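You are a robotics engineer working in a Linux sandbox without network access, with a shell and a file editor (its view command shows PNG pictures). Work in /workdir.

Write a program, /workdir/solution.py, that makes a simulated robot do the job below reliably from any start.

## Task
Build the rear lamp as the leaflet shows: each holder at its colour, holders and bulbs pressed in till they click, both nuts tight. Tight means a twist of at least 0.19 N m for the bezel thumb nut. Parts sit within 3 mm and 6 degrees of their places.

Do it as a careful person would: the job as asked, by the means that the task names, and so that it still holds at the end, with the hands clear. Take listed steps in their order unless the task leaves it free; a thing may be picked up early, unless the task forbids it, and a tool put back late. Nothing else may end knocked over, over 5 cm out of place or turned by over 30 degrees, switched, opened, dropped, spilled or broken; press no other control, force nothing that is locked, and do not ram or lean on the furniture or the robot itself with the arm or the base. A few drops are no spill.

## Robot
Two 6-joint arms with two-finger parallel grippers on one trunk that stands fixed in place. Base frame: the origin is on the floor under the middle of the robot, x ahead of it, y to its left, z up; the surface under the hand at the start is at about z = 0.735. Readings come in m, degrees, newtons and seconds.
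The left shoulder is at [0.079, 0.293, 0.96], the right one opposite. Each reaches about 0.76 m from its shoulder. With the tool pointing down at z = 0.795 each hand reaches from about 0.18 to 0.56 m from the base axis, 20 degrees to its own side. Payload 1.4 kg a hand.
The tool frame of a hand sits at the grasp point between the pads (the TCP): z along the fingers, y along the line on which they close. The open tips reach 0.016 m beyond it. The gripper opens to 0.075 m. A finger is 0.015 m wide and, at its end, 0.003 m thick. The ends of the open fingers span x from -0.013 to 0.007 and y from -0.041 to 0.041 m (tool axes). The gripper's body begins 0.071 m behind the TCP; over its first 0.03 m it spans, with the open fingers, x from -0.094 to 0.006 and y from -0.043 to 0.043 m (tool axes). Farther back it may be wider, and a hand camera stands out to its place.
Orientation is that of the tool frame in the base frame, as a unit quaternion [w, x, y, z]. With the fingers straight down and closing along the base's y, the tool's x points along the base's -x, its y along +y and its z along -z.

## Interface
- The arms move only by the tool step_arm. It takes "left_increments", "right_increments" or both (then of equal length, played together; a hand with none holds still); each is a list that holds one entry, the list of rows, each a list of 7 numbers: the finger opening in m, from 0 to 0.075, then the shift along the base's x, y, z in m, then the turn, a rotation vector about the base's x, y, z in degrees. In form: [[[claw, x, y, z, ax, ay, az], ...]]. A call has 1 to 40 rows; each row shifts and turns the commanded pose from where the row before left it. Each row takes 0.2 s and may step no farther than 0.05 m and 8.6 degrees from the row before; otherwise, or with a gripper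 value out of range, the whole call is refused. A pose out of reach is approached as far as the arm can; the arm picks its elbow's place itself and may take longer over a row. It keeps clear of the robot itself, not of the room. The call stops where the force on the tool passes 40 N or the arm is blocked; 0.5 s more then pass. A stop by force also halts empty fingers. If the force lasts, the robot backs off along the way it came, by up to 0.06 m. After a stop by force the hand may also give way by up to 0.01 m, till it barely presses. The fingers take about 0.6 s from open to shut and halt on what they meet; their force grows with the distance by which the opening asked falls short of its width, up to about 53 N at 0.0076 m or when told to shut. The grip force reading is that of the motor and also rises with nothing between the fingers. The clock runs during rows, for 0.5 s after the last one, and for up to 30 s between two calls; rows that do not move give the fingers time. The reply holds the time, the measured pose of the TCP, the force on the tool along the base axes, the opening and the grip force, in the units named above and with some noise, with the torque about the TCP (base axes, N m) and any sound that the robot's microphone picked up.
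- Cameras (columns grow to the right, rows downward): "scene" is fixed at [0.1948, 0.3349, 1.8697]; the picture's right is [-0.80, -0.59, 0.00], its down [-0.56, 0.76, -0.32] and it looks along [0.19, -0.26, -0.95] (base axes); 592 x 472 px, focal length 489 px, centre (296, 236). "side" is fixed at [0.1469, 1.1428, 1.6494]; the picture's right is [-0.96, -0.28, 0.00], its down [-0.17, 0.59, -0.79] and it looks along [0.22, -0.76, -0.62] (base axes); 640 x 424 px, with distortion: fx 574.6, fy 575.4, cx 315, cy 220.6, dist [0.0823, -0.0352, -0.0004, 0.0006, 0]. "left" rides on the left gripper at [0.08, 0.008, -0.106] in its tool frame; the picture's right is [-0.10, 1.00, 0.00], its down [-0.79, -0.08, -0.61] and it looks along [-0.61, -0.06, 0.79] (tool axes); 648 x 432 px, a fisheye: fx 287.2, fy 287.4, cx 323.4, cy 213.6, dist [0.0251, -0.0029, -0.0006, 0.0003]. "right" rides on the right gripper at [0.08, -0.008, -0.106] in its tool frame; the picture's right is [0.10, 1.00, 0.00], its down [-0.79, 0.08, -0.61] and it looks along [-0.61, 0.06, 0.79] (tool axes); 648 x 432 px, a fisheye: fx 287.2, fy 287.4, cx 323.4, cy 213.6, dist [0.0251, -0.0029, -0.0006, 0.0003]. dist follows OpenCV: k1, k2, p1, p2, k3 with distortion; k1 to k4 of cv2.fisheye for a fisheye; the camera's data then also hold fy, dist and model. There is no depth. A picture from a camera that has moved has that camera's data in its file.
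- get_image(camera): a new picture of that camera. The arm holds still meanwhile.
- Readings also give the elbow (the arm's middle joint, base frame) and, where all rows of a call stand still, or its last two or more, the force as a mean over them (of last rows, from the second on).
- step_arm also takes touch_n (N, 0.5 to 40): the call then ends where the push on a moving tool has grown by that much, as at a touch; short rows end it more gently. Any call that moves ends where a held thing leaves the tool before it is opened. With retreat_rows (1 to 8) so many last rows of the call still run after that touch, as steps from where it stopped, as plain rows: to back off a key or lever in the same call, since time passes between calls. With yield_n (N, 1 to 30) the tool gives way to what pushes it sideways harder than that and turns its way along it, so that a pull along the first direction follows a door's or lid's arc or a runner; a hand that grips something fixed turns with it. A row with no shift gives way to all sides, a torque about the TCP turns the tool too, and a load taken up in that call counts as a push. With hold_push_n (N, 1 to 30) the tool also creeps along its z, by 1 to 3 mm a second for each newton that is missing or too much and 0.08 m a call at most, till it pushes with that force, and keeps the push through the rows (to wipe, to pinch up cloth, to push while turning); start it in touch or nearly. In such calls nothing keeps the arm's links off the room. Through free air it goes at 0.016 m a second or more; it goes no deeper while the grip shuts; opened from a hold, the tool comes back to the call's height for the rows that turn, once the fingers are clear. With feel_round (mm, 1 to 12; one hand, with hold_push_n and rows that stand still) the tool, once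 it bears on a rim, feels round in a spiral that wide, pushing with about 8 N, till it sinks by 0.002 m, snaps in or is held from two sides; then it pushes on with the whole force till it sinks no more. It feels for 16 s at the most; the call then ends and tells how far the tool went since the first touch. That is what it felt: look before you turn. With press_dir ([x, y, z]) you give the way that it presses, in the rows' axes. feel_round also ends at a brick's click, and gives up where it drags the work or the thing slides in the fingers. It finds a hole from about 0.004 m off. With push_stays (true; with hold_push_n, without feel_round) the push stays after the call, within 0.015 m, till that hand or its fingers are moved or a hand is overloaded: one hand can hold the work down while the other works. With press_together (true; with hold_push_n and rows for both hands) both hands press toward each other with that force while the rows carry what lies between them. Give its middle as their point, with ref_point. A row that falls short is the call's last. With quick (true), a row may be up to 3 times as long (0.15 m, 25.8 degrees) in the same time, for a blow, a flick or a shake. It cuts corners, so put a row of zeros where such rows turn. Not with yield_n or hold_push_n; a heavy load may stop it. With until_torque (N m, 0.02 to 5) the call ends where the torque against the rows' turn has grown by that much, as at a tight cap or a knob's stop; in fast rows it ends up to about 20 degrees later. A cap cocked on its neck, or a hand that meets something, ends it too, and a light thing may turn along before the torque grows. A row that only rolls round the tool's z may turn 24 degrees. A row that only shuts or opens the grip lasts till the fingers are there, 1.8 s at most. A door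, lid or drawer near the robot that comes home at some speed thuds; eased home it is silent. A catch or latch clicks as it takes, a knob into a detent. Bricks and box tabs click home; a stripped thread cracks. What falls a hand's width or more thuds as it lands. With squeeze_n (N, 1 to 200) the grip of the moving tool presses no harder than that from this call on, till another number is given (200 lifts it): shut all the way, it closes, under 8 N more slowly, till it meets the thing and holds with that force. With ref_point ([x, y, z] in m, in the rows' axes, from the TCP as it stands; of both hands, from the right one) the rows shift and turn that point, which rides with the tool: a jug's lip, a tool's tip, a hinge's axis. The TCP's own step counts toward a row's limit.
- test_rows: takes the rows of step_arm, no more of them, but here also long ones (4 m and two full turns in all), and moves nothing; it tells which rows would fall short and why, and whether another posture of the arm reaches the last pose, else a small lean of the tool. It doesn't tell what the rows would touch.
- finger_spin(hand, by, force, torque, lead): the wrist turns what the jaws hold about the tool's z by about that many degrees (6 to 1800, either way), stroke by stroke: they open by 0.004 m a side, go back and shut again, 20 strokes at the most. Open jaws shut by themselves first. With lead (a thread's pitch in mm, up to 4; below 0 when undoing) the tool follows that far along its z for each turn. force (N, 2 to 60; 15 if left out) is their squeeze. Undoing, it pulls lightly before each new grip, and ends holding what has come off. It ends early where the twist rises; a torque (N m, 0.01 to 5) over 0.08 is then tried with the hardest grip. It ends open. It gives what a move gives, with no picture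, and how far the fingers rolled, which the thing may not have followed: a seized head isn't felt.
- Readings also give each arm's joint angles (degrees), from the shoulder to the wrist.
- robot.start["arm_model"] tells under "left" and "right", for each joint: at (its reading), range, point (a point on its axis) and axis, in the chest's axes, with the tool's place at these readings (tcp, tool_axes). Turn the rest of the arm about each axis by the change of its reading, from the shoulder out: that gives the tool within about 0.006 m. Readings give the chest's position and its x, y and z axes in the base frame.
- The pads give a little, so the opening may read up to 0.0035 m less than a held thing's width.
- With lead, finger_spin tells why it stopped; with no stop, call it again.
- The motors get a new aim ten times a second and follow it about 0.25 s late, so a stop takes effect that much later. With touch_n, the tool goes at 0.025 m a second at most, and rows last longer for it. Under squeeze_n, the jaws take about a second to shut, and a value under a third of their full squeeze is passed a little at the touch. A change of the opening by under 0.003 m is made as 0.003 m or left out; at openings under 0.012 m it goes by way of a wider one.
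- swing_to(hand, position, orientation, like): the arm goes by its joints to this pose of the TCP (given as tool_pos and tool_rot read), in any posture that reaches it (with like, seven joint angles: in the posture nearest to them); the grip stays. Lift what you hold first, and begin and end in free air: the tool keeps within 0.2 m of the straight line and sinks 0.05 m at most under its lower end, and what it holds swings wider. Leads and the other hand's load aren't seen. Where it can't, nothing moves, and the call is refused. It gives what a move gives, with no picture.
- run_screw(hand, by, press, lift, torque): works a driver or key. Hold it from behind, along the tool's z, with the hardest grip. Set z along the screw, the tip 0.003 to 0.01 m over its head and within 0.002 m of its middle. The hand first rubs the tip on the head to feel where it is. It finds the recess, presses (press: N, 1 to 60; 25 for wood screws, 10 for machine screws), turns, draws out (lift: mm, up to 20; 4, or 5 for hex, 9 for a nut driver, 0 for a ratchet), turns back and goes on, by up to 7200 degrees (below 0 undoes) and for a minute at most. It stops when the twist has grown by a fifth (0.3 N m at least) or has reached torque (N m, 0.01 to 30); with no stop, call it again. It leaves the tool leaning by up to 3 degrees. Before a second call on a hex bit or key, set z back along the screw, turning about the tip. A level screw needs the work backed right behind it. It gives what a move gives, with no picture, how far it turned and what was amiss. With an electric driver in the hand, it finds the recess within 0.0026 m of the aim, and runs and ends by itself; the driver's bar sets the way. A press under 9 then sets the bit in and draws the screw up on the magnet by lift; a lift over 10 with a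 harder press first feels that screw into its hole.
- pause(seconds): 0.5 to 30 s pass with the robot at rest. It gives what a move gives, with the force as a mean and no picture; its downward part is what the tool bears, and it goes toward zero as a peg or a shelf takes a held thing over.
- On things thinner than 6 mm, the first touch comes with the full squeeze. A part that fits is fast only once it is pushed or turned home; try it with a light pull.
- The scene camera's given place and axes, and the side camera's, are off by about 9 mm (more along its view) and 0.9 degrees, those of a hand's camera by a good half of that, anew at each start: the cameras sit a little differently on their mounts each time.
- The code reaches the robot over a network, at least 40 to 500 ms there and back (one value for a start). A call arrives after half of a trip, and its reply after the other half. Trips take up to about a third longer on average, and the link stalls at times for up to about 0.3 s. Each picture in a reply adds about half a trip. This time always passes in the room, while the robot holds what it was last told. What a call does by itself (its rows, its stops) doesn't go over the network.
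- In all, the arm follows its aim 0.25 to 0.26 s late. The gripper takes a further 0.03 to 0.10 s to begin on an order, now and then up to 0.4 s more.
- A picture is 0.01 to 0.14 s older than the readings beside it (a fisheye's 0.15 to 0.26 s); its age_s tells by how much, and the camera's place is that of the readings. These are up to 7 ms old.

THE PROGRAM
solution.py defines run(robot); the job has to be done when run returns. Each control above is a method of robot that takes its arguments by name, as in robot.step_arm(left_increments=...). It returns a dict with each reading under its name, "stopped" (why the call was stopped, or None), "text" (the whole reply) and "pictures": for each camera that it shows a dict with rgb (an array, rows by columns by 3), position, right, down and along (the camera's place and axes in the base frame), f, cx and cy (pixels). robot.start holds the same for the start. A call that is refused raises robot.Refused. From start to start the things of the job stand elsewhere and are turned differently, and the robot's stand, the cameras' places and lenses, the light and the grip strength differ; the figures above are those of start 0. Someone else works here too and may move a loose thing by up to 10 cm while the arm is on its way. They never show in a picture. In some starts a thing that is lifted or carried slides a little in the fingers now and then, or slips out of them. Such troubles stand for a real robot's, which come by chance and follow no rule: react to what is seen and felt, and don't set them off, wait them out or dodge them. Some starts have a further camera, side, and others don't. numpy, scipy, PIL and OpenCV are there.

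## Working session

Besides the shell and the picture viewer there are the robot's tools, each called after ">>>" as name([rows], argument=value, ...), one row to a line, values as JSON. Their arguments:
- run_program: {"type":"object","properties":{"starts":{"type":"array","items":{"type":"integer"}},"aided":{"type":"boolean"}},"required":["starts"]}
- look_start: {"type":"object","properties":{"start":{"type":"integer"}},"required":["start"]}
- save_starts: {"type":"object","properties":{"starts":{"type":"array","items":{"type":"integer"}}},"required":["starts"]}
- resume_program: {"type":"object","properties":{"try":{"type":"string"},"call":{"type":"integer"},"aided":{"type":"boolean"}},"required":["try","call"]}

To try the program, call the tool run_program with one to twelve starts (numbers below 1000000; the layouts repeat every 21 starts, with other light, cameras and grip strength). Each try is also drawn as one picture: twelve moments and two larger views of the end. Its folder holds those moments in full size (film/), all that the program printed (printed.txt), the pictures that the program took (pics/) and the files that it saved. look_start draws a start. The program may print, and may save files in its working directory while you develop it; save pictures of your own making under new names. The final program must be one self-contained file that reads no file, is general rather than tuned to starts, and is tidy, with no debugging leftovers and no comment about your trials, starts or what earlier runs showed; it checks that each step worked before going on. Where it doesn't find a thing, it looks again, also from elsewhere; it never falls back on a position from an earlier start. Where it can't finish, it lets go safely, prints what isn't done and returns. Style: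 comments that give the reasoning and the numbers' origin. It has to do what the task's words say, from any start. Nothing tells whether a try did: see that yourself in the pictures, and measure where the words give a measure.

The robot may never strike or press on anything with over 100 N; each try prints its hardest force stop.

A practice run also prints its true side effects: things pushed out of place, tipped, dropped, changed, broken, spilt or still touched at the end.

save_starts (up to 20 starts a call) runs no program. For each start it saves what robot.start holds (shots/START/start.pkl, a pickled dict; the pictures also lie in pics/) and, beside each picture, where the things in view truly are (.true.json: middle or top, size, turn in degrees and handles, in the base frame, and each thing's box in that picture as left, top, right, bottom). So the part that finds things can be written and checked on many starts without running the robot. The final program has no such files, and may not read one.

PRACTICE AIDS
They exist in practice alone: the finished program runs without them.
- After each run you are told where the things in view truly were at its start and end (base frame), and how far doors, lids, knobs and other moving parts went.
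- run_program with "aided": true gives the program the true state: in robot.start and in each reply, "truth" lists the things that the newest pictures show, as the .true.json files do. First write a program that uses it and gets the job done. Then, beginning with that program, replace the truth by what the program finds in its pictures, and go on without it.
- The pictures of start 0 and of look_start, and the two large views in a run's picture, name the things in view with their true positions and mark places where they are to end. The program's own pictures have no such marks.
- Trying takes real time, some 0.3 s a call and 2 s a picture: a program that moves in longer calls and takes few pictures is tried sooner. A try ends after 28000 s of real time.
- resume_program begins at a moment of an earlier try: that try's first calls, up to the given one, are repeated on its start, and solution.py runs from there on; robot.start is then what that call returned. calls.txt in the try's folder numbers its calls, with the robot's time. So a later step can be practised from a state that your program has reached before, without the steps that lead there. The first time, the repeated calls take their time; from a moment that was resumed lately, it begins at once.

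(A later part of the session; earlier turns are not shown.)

```bash
cd /workdir && ls -la . src dev | head -120 && wc -l src/*.py && cat src/p1_arm.py src/p2_view.py
```

```text
.:
total 44
drwxr-xr-x  9 agent agent 4096 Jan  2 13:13 .
drwxr-xr-x 22 root  root  4096 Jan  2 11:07 ..
drwxr-xr-x  3 agent agent 4096 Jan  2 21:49 dev
drwxr-xr-x  2 agent agent 4096 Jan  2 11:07 pics
drwxr-xr-x 33 agent agent 4096 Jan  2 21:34 runs
drwxr-xr-x 42 agent agent 4096 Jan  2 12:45 shots
-rw-r--r--  1 agent agent  992 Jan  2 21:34 solution.py
drwxr-xr-x  2 agent agent 4096 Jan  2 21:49 src
drwxr-xr-x  3 agent agent 4096 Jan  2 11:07 start0
drwxr-xr-x  3 agent agent 4096 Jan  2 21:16 tmp

dev:
total 332
drwxr-xr-x 3 agent agent  4096 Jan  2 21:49 .
drwxr-xr-x 9 agent agent  4096 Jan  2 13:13 ..
-rw-r--r-- 1 agent agent 81516 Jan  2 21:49 S.py
-rw-r--r-- 1 agent agent 27746 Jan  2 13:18 S2.py
drwxr-xr-x 2 agent agent  4096 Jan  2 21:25 __pycache__
-rw-r--r-- 1 agent agent  2395 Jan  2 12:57 ba0.py
-rw-r--r-- 1 agent agent  2282 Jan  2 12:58 ba1.py
-rw-r--r-- 1 agent agent  2335 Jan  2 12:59 ba2.py
-rw-r--r-- 1 agent agent   599 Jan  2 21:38 build.py
-rw-r--r-- 1 agent agent  1949 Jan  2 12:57 cam.py
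-rw-r--r-- 1 agent agent   227 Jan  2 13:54 cat.py
-rw-r--r-- 1 agent agent   492 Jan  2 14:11 collect.py
-rw-r--r-- 1 agent agent  2756 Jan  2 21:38 dbg.py
-rw-r--r-- 1 agent agent  7326 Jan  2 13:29 dims.py
-rw-r--r-- 1 agent agent  3416 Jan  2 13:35 dims2.py
-rw-r--r-- 1 agent agent   989 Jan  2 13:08 edge.py
-rw-r--r-- 1 agent agent  1586 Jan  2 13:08 f0.py
-rw-r--r-- 1 agent agent  3215 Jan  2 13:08 f1.py
-rw-r--r-- 1 agent agent   893 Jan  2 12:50 k0.py
-rw-r--r-- 1 agent agent   962 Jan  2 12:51 k1.py
-rw-r--r-- 1 agent agent  2613 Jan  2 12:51 kin.py
-rw-r--r-- 1 agent agent  7154 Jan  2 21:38 lab.py
-rw-r--r-- 1 agent agent  1521 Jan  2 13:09 mos.py
-rw-r--r-- 1 agent agent  7105 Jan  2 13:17 old_sift_calib.txt
-rw-r--r-- 1 agent agent  2215 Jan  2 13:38 plan_survey.py
-rw-r--r-- 1 agent agent  1259 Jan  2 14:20 prep.py
-rw-r--r-- 1 agent agent  2293 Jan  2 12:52 rob0.py
-rw-r--r-- 1 agent agent   120 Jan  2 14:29 sub.py
-rw-r--r-- 1 agent agent   967 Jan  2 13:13 t1.py
-rw-r--r-- 1 agent agent   387 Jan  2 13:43 t10.py
-rw-r--r-- 1 agent agent  1357 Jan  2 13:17 t2.py
-rw-r--r-- 1 agent agent   650 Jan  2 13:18 t3.py
-rw-r--r-- 1 agent agent  1010 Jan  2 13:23 t4.py
-rw-r--r-- 1 agent agent  1535 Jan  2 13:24 t5.py
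-rw-r--r-- 1 agent agent   950 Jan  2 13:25 t6.py
-rw-r--r-- 1 agent agent  1075 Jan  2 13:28 t7.py
-rw-r--r-- 1 agent agent  1030 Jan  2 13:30 t8.py
-rw-r--r-- 1 agent agent  1778 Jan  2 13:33 t9.py
-rw-r--r-- 1 agent agent   317 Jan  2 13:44 u0.py
-rw-r--r-- 1 agent agent  1013 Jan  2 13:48 u1.py
-rw-r--r-- 1 agent agent   416 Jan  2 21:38 u10.py
-rw-r--r-- 1 agent agent   825 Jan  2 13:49 u2.py
-rw-r--r-- 1 agent agent   272 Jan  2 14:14 u3.py
-rw-r--r-- 1 agent agent   254 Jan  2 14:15 u4.py
-rw-r--r-- 1 agent agent  1443 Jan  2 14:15 u5.py
-rw-r--r-- 1 agent agent  1604 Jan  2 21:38 u6.py
-rw-r--r-- 1 agent agent   463 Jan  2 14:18 u7.py
-rw-r--r-- 1 agent agent   814 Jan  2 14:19 u8.py
-rw-r--r-- 1 agent agent   294 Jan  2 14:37 u9.py
-rw-r--r-- 1 agent agent   563 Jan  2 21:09 v1.py
-rw-r--r-- 1 agent agent   474 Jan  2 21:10 v2.py
-rw-r--r-- 1 agent agent   628 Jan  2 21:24 v3.py
-rw-r--r-- 1 agent agent   889 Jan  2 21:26 v4.py
-rw-r--r-- 1 agent agent   736 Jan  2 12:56 vw.py
-rw-r--r-- 1 agent agent  1228 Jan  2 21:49 w1.py

src:
total 104
drwxr-xr-x 2 agent agent  4096 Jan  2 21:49 .
drwxr-xr-x 9 agent agent  4096 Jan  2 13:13 ..
-rw-r--r-- 1 agent agent  9216 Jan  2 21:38 p1_arm.py
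-rw-r--r-- 1 agent agent 12175 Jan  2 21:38 p2_view.py
-rw-r--r-- 1 agent agent 12915 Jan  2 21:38 p3_shape.py
-rw-r--r-- 1 agent agent  8109 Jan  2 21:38 p4_parts.py
-rw-r--r-- 1 agent agent  6204 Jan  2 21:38 p5_find.py
-rw-r--r-- 1 agent agent 13187 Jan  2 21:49 p5b_parts.py
-rw-r--r-- 1 agent agent  6681 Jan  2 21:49 p6_rig.py
-rw-r--r-- 1 agent agent 13029 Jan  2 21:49 p7_plan.py
  232 src/p1_arm.py
  229 src/p2_view.py
  266 src/p3_shape.py
  142 src/p4_parts.py
  115 src/p5_find.py
  226 src/p5b_parts.py
  126 src/p6_rig.py
  230 src/p7_plan.py
 1566 total
import cv2
import numpy as np
from scipy import ndimage
from scipy.spatial.transform import Rotation
import sys; sys.path.insert(0, "/workdir/dev"); import dbg; from dbg import log, snap, s6   #D

MM = 0.001
DEG = np.pi / 180
EX, EY, EZ = np.eye(3)
TABLE = 0.735                       # height of the work top (task sheet)
HANDS = ("left", "right")
SIDE = {"left": 1.0, "right": -1.0}


class Trouble(Exception):
    """A step did not work; the caller looks again and retries, or gives up."""


# ----------------------------------------------------------------------------------------------
# Geometry
# ----------------------------------------------------------------------------------------------

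def unit(v):
    v = np.asarray(v, float)
    return v / (np.linalg.norm(v, axis=-1, keepdims=True) + 1e-12)


def turn(axis, angle):
    """Rotation matrices about the x (0), y (1) or z (2) axis, for an array of angles."""
    angle = np.asarray(angle, float)
    R = np.zeros(angle.shape + (3, 3))
    i, j = (axis + 1) % 3, (axis + 2) % 3
    R[..., axis, axis] = 1
    R[..., i, i] = R[..., j, j] = np.cos(angle)
    R[..., j, i] = np.sin(angle)
    R[..., i, j] = -np.sin(angle)
    return R


def expm(v):
    return Rotation.from_rotvec(v).as_matrix()


def logm(R):
    return Rotation.from_matrix(R).as_rotvec()


def swing(a, b):
    """The shortest rotation that takes direction a to direction b."""
    axis = np.cross(a, b)
    if np.linalg.norm(axis) < 1e-9:
        axis = np.cross(a, EX if abs(a[0]) < 0.9 else EY)
    return expm(unit(axis) * angle_between(a, b))


def angle_between(a, b):
    return np.arctan2(np.linalg.norm(np.cross(a, b), axis=-1), np.sum(np.multiply(a, b), -1))


def wrap(angle):
    return (angle + np.pi) % (2 * np.pi) - np.pi


class Pose:
    """A rigid frame, or an array of them: origin p and axes as the columns of R."""

    def __init__(self, p=(0, 0, 0), R=np.eye(3)):
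        self.p, self.R = np.array(p, float), np.array(R, float)

    def __matmul__(self, other):
        return Pose(self.p + (self.R @ other.p[..., None])[..., 0], self.R @ other.R)

    def __getitem__(self, index):
        return Pose(self.p[index], self.R[index])

    def inv(self):
        Rt = np.swapaxes(self.R, -1, -2)
        return Pose(-(Rt @ self.p[..., None])[..., 0], Rt)

    def out(self, points):
        """Points of this frame, in the outer frame."""
        points = np.asarray(points, float) @ np.swapaxes(self.R, -1, -2)
        return points + (self.p if self.p.ndim == 1 else self.p[:, None])

    def into(self, points):
        return (np.asarray(points, float) - self.p) @ self.R

    def shifted(self, shift):
        return Pose(self.p + shift, self.R)

    def nudged(self, step):
        """Shifted by step[:3] and turned about its origin by step[3:], in outer axes."""
        return Pose(self.p + step[:3], expm(step[3:]) @ self.R)

    def minus(self, other):
        return np.r_[self.p - other.p, logm(self.R @ other.R.T)]

    @property
    def axis(self):
        return self.R[..., 2]

    @property
    def yaw(self):
        return np.arctan2(self.R[..., 1, 0], self.R[..., 0, 0])


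def flat(x, y, z, yaw=0.0):
    return Pose([x, y, z], turn(2, yaw))


def grid(*axes):
    """Every combination of the given values, one to a row."""
    return np.stack(np.meshgrid(*axes, indexing="ij"), -1).reshape(-1, len(axes))


def span(half, step):
    n = int(round(half / step))
    return np.arange(-n, n + 1) * step


# ----------------------------------------------------------------------------------------------
# Arm: link lengths and ranges are those of robot.start["arm_model"], turned back to a square
# posture. Both arms use the same signs here: yaw, three pitches, side swing, roll.
# ----------------------------------------------------------------------------------------------

SHOULDER_OUT, UPPER, FORE, FORE_SET, WRIST, HAND, CRANK = 0.02, 0.264, 0.245, 0.06, 0.074, 0.1663, 0.044
FORE_LENGTH, FORE_BEND = np.hypot(FORE, FORE_SET), np.arctan2(FORE_SET, FORE)
JOINT_LOW = np.array([-148, -88, 22, -88, -88, -118]) * DEG    # elbow: stay 8 degrees off straight
JOINT_HIGH = np.array([148, 118, 175, 88, 88, 118]) * DEG
DOWN = np.diag([-1.0, 1.0, -1.0])


def lean(heading, tilt):
    """Tool axes with a level closing line. The camera faces `heading`; a positive tilt swings
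    the fingers that way and the camera down."""
    return turn(2, heading) @ turn(1, -np.asarray(tilt, float)) @ DOWN


class Arm:
    """Kinematics of one arm, and the map between what its motors read and where it truly is."""

    # Unknowns of the calibration: six joint zeros, shift and tilt of the shoulder, and the sag
    # of joints 2 to 5 (rad per N m of gravity torque).
    ERROR_MEAN = np.r_[0, 0.5, np.zeros(8), -1.0, 0.05, 0.04, 0.25, 0.27] * DEG
    ERROR_SD = np.r_[np.array([1, 1, 1, 3, 3, 2]) * DEG, [8 * MM] * 3, [0.7 * DEG] * 2,
                     np.array([0.04, 0.04, 0.2, 0.15]) * DEG]
    PLAY = np.array([0, 0, 0, 0.12, 0.12, 0]) * DEG     # gear play, taken up by the hand's weight

    def __init__(self, hand):
        self.hand = hand
        self.base = np.array([0.06, 0.3 * SIDE[hand], 0.96])
        self.error = self.ERROR_MEAN.copy()
        self.table_tint = np.zeros(2)           # the table's colour to this arm's camera

    def chain(self, q):
        """Tool pose, and a point and the direction of each joint axis."""
        q = np.asarray(q, float)
        R1 = turn(2, q[..., 0])
        R2 = R1 @ turn(1, q[..., 1])
        R3 = R2 @ turn(1, q[..., 2] - np.pi / 2)
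        R4 = R3 @ turn(1, q[..., 3] - np.pi / 2)
        R5 = R4 @ turn(0, q[..., 4])
        R = R5 @ turn(2, q[..., 5]) @ DOWN
        shoulder = self.base + R1[..., 0] * SHOULDER_OUT
        elbow = shoulder + R2[..., 2] * UPPER
        wrist = elbow + R3[..., 0] * FORE + R3[..., 2] * FORE_SET
        cross = wrist - R4[..., 2] * WRIST
        tcp = cross + R[..., 0] * CRANK + R[..., 2] * HAND
        points = np.stack([self.base + 0 * tcp, shoulder, elbow, wrist, cross, cross], -2)
        axes = np.stack([R1[..., 2], R1[..., 1], R1[..., 1], R1[..., 1], R4[..., 0], R5[..., 2]], -2)
        return Pose(tcp, R), points, axes

    def forward(self, q):
        return self.chain(q)[0]

    def inverse(self, pose):
        """Joint angles for a tool pose. The last two axes cross in the arm's upright plane,
        which gives the first joint; the rest is a plane two-link problem."""
        w = pose.p - pose.R[..., 0] * CRANK - pose.R[..., 2] * HAND - self.base
        yaw = np.arctan2(w[..., 1], w[..., 0])
        M = turn(2, -yaw) @ pose.R @ DOWN
        pitch = np.arctan2(M[..., 0, 2], M[..., 2, 2])
        r = np.hypot(w[..., 0], w[..., 1]) - SHOULDER_OUT + WRIST * np.sin(pitch)
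        z = w[..., 2] + WRIST * np.cos(pitch)
        bend = np.arccos(np.clip((r * r + z * z - UPPER ** 2 - FORE_LENGTH ** 2) / (2 * UPPER * FORE_LENGTH), -1, 1))
        lift = np.arctan2(r, z) - np.arctan2(FORE_LENGTH * np.sin(bend), UPPER + FORE_LENGTH * np.cos(bend))
        elbow = bend + FORE_BEND
        return np.stack([yaw, lift, elbow, pitch + np.pi - lift - elbow,
                         -np.arcsin(np.clip(M[..., 1, 2], -1, 1)), np.arctan2(M[..., 1, 0], M[..., 1, 1])], -1)

    def gravity(self, q):
        """Rough gravity torques (N m); only their shape matters, the calibration scales them."""
        tool, points, axes = self.chain(q)
        middles = [(points[..., j, :] + points[..., j + 1, :]) / 2 for j in (1, 2, 3)]
        middles += [points[..., 4, :] + tool.axis * 0.02, points[..., 4, :] + tool.axis * 0.09 + tool.R[..., 0] * 0.01]
        torque = np.zeros(np.shape(q))
        for link, (middle, kg) in enumerate(zip(middles, (1.2, 0.9, 0.45, 0.4, 0.55)), 1):
            moment = np.cross(middle[..., None, :] - points, -9.81 * kg * EZ)
            torque[..., :link + 1] += np.sum(moment * axes, -1)[..., :link + 1]
        return torque

    def bend(self, q, error):
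        torque = self.gravity(q)
        return error[:6] + np.r_[0, error[11:15], 0] * torque + self.PLAY * np.tanh(torque / 0.05)

    def stand(self, error):
        R = expm(np.r_[error[9:11], 0])
        return Pose(self.base + error[6:9] - R @ self.base, R)

    def true_pose(self, q, error=None):
        """Where the tool is when the motors read q."""
        error = self.error if error is None else error
        return self.stand(error) @ self.forward(q + self.bend(q, error))

    def joints_for(self, pose):
        """The motor readings at which the tool truly is at this pose."""
        q = self.inverse(self.stand(self.error).inv() @ pose)
        return q - self.bend(q - self.error[:6], self.error)

    def slack(self, pose):
        """Angle left to the nearest joint limit at this pose; negative when out of reach."""
        q = self.joints_for(pose)
        straight = q[..., 2] + self.error[2] < JOINT_LOW[2]
        return np.where(straight, -1.0, np.minimum(q - JOINT_LOW, JOINT_HIGH - q).min(-1))

    def bearing(self, point):
        return np.arctan2(point[..., 1] - self.base[1], point[..., 0] - self.base[0])

    def distance(self, point):
        return np.linalg.norm((point - self.base)[..., :2], axis=-1)


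# ----------------------------------------------------------------------------------------------
# Hand-camera pictures
# ----------------------------------------------------------------------------------------------

# Corners of a finger in the tool frame, y counted from its pad, measured from hand-camera
# pictures at several openings: tip inside, tip outside, knee, shoulder, heel of the tip, and a
# point far up the sloping back edge.
FINGER = np.array([[6.02, 0, 15.3], [6.66, 2.63, 15.5], [6.67, 7.49, -11.8], [6.65, 24.77, -53.2],
                   [-6.74, -0.26, 13.7], [-54.55, 2.43, -41.2]]) * MM
FINGER_EDGES = ((0, 1, 2), (1, 2, 8), (2, 3, 12), (0, 4, 3), (4, 5, 16))     # from, to, samples
# The camera's place on the tool as the robot reckons it (from its own readings).
RECKONED_MOUNT = {"left": Pose([0.07946, 0.00917, -0.10595], expm([-0.4970, -0.5474, 1.6011])),
                  "right": Pose([0.07939, -0.00734, -0.10680], expm([-0.5340, -0.4838, 1.4151]))}


GAMMA = 2.2


def sample(image, uv, how=cv2.INTER_LINEAR):
    """Image values at an array of pixel positions."""
    shape, n = uv.shape[:-1], uv[..., 0].size
    rows = -(-max(n, 1) // 1024)                  # cv2.remap takes only so many rows and columns
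    where = np.zeros((rows * 1024, 2), np.float32)
    where[:n] = uv.reshape(-1, 2)
    values = cv2.remap(image, where.reshape(rows, 1024, 2), None, how, borderMode=cv2.BORDER_REPLICATE)
    return values.reshape(rows * 1024, -1)[:n].reshape(shape + image.shape[2:])


def brightest(rgb):
    return np.maximum(np.maximum(rgb[..., 0], rgb[..., 1]), rgb[..., 2])


def tint(rgb):
    """Colour without brightness: the logarithms of red and of blue against green."""
    log = np.log(rgb + 0.02)
    return np.stack([log[..., 0] - log[..., 1], log[..., 2] - log[..., 1]], -1)


class View:
    """One fisheye picture with the poses of its camera and of the tool that carries it."""

    def __init__(self, picture, arm, mount, opening):
        self.arm, self.mount, self.opening = arm, mount, opening
        self.rgb = picture["rgb"]
        self.focal = np.array([picture["f"], picture.get("fy", picture["f"])])
        self.centre = np.array([picture["cx"], picture["cy"]])
        self.dist = np.array(picture["dist"], float)
        u, _, vt = np.linalg.svd(np.array([picture["right"], picture["down"], picture["along"]], float).T)
        self.q = arm.inverse(Pose(picture["position"], u @ vt) @ RECKONED_MOUNT[arm.hand].inv())
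        self.cache = {}
        self.put(self.reckoned())

    def reckoned(self, change=0.0):
        """The tool's pose by the arm's error model."""
        return self.arm.true_pose(self.q, self.arm.error + change)

    def put(self, tool):
        self.tool, self.camera = tool, tool @ self.mount

    def pixel(self, local):
        """Pixels of points given in the camera's own frame (OpenCV's fisheye model)."""
        r = np.hypot(local[..., 0], local[..., 1]) + 1e-12
        angle = np.arctan2(r, local[..., 2])
        bent = angle * (1 + angle ** 2 * np.polyval(self.dist[::-1], angle ** 2))
        return local[..., :2] * (bent / r)[..., None] * self.focal + self.centre

    def project(self, points):
        return self.pixel(self.camera.into(points))

    def ray(self, uv):
        d = (uv - self.centre) / self.focal
        angle = bent = np.linalg.norm(d, axis=-1) + 1e-12
        for _ in range(5):
            angle = bent / (1 + angle ** 2 * np.polyval(self.dist[::-1], angle ** 2))
        return np.concatenate([d * (np.sin(angle) / bent)[..., None], np.cos(angle)[..., None]], -1) @ self.camera.R.T

    def on_level(self, uv, z):
        d = self.ray(uv)
        return self.camera.p + d * ((z - self.camera.p[2]) / np.minimum(d[..., 2], -1e-3))[..., None]

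    def in_picture(self, points, border=6):
        uv = self.project(points)
        size = np.array(self.rgb.shape[1::-1])
        disc = np.linalg.norm(uv - self.centre, axis=-1) < 0.485 * size[0] - border      # the lens's round image
        return disc & np.all((uv > border) & (uv < size - 1 - border), -1)

    def behind_hand(self, points, margin=1.5 * MM):
        """Whether the sight line passes the gripper's front face or a finger's inner face."""
        eye = self.mount.p
        d = self.tool.into(points) - eye
        half = self.opening / 2
        with np.errstate(divide="ignore", invalid="ignore"):
            t = (FINGER[1, 0] - eye[0]) / d[..., 0]
            y, z = np.abs(eye[1] + t * d[..., 1]) - half, eye[2] + t * d[..., 2]
            thick = np.interp(-z, [-FINGER[1, 2], -FINGER[2, 2], -FINGER[3, 2], 0.062], [*FINGER[1:4, 1], 0.029])
            finger = (y > -margin) & (y < thick + margin) & (z < FINGER[1, 2] + margin)
            body = (z < -0.057 + margin) & (y + half < np.maximum(0.05, half + 0.032))
            hidden = (t > 0) & (t < 1) & (finger | body)
            t = (np.sign(d[..., 1]) * max(half - margin / 2, 0) - eye[1]) / d[..., 1]
            x, z = eye[0] + t * d[..., 0], eye[2] + t * d[..., 2]
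            back = np.interp(-z, [-FINGER[4, 2], 0.08], [FINGER[4, 0], -0.088])
            hidden |= (t > 0) & (t < 1) & (x < FINGER[1, 0]) & (x > back - margin) & (z < FINGER[1, 2] + margin)
        return hidden

    def sees(self, points, margin=1.5 * MM):
        return self.in_picture(points) & ~self.behind_hand(points, margin)

    def open_pixels(self):
        """Mask of the pixels that show the room, not the hand or the lens's rim."""
        if "open" not in self.cache:
            rows, cols = self.rgb.shape[:2]
            far = self.camera.p + 0.3 * self.ray(grid(np.arange(0, rows, 2) + 0.5, np.arange(0, cols, 2) + 0.5)[:, ::-1])
            self.cache["open"] = np.kron(self.sees(far).reshape(rows // 2, -1), np.ones((2, 2))).astype(np.uint8)
        return self.cache["open"]

    def colours(self):
        """Each pixel's tint and (logarithm of) brightness against the table's, which takes out
        the camera's colour cast and exposure."""
        tints, light = self.tints(), np.log(brightest(self.smooth()) + 0.02)
        table = (np.linalg.norm(tints, axis=-1) < 0.06) & (self.open_pixels() > 0)
        return np.dstack([tints, light - np.median(light[table] if table.sum() > 500 else light)])

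    def tints(self):
        return tint(self.smooth()) - np.float32(self.arm.table_tint)

    def smooth(self):
        return cv2.GaussianBlur(self.rgb.astype(np.float32) / 255, (0, 0), 0.7)

    @property
    def linear(self):
        """The picture in units of light, where blur does not shift an edge."""
        if "linear" not in self.cache:
            self.cache["linear"] = cv2.GaussianBlur((self.rgb.astype(np.float32) / 255) ** GAMMA, (0, 0), 0.7)
        return self.cache["linear"]

    def across(self, points, tangents):
        """Pixels of edge points, and the unit normals of those edges in the picture."""
        uv = self.project(points)
        t = unit(self.project(points + 1e-4 * unit(tangents)) - uv)
        return uv, np.stack([t[:, 1], -t[:, 0]], -1)

    def find_edges(self, uv, normal, reach):
        """Offset (pixels, along the normal) and contrast of the best edge near each point."""
        s = span(reach + 1.5, 0.5)
        side = np.stack([-normal[:, 1], normal[:, 0]], -1)[:, None]
        line = uv[:, None] + s[:, None] * normal[:, None]
        colour = sample(self.linear, np.stack([line - 1.2 * side, line, line + 1.2 * side]), cv2.INTER_CUBIC).mean(0)
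        slope = np.linalg.norm(colour[:, 4:] - colour[:, :-4], axis=-1) / 2
        contrast = slope / (0.1 + GAMMA * brightest(colour[:, 2:-2]))         # the same in sun and shade
        s = s[2:-2]
        peak = (slope[:, 1:-1] >= slope[:, :-2]) & (slope[:, 1:-1] > slope[:, 2:])
        merit = peak * np.sqrt(contrast[:, 1:-1]) * np.exp(-0.5 * (s[1:-1] / (0.6 * reach)) ** 2)
        k, rows = merit.argmax(1) + 1, np.arange(len(uv))
        a, b, c = slope[rows, k - 1], slope[rows, k], slope[rows, k + 1]
        offset = s[k] + np.clip(0.25 * (a - c) / np.minimum(a - 2 * b + c, -1e-9), -0.5, 0.5)
        return offset, contrast[rows, k] * (merit.max(1) > 0)

    def edge_maps(self):
        """For 8 edge directions, how clearly each pixel lies near such an edge (0 to 1)."""
        if "edges" not in self.cache:
            image = cv2.GaussianBlur(self.smooth(), (0, 0), 0.8)
            scale = 8 * (0.15 + brightest(image)[..., None])
            gx, gy = cv2.Sobel(image, -1, 1, 0) / scale, cv2.Sobel(image, -1, 0, 1) / scale
            xx, xy, yy = (cv2.GaussianBlur((a * b) @ np.ones(3, np.float32), (0, 0), 0.8) for a, b in ((gx, gx), (gx, gy), (gy, gy)))
            maps = []
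            for angle in np.arange(8) * np.pi / 8:
                along = (xx - yy) * np.float32(np.cos(2 * angle)) + 2 * xy * np.float32(np.sin(2 * angle))
                clear = np.maximum(along, 0) ** 2 / ((xx + yy + 1e-9) * (xx + yy + 0.03 ** 2))
                maps.append(cv2.GaussianBlur(clear, (0, 0), 0.7))
            self.cache["edges"] = (np.stack(maps) * 255).astype(np.uint8)
        return self.cache["edges"]

    def edge_support(self, uv, normal):
        maps = self.edge_maps()
        way = np.round(np.arctan2(normal[..., 1], normal[..., 0]) * 8 / np.pi).astype(int) % 8
        col = np.clip(uv[..., 0] + 0.5, 0, maps.shape[2] - 1).astype(int)
        row = np.clip(uv[..., 1] + 0.5, 0, maps.shape[1] - 1).astype(int)
        return maps[way, row, col] / np.float32(255)


def finger_outline(opening):
    """Points and tangents of both fingers' outline in the tool frame."""
    points, tangents = [], []
    for a, b, n in FINGER_EDGES[:5 if opening > 0.035 else 3]:      # nearly shut, the back edges are hidden
        points.append(np.linspace(FINGER[a], FINGER[b], n + 2)[1:-1] + EY * opening / 2)
        tangents.append(np.tile(FINGER[b] - FINGER[a], (n, 1)))
    points, tangents, mirror = np.concatenate(points), np.concatenate(tangents), [1, -1, 1]
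    return np.r_[points, points * mirror], np.r_[tangents, tangents * mirror]


def edge_weight(offset, contrast, reach):
    """Faint edges and edges far from the model count less; a clear one is good to 0.4 px."""
    return np.clip(contrast / 0.05, 0, 1) ** 2 / (1 + (offset / (0.25 * reach)) ** 2) ** 2 / 0.4 ** 2


def pose_jacobian(view, points, uv, normal, origin):
    """How edge points move along their normals (pixels) as their body shifts and turns."""
    J = np.stack([np.sum((view.project(points + 1e-6 * e) - uv) * normal, -1) / 1e-6 for e in np.eye(3)], -1)
    return np.c_[J, np.cross(points - origin, J)]


def calibrate_mount(views):
    """The camera's true place on the tool, from the fingers' outline at several openings.
    The task sheet puts it about 5 mm and half a degree off the reckoned one."""
    reckoned = RECKONED_MOUNT[views[0].arm.hand]
    shifts = grid(span(0.018, 0.001), span(0.018, 0.001), span(0.024, 0.002)) @ reckoned.R.T
    support = np.zeros(len(shifts))
    for view in views:
        view.mount = reckoned
        view.put(Pose())
        points, tangents = (a[::2] for a in finger_outline(view.opening))
        support += view.edge_support(view.project(points - shifts[:, None]), view.across(points, tangents)[1]).mean(1)
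    hand = Pose(-shifts[support.argmax()])             # moving the hand is the same as moving the camera back
    centre = Pose(reckoned.p)
    prior = np.r_[[6 * MM] * 3, [0.4 * DEG] * 3] ** -2.0
    for reach in (4, 4, 3, 2, 2, 2):
        H, b, found = np.diag(prior), -prior * (hand @ centre).minus(centre), []
        for view in views:
            points, tangents = finger_outline(view.opening)
            points = hand.out(points)
            uv, normal = view.across(points, tangents)
            offset, contrast = view.find_edges(uv, normal, reach)
            J, w = pose_jacobian(view, points, uv, normal, hand.out(centre.p)), edge_weight(offset, contrast, reach)
            H, b = H + J.T @ (J * w[:, None]), b + J.T @ (w * offset)
            found.append((np.abs(offset) < 0.7) & (contrast > 0.03))
        hand = (hand @ centre).nudged(np.linalg.solve(H, b)) @ centre.inv()
    return hand.inv() @ reckoned, np.concatenate(found).mean()
```

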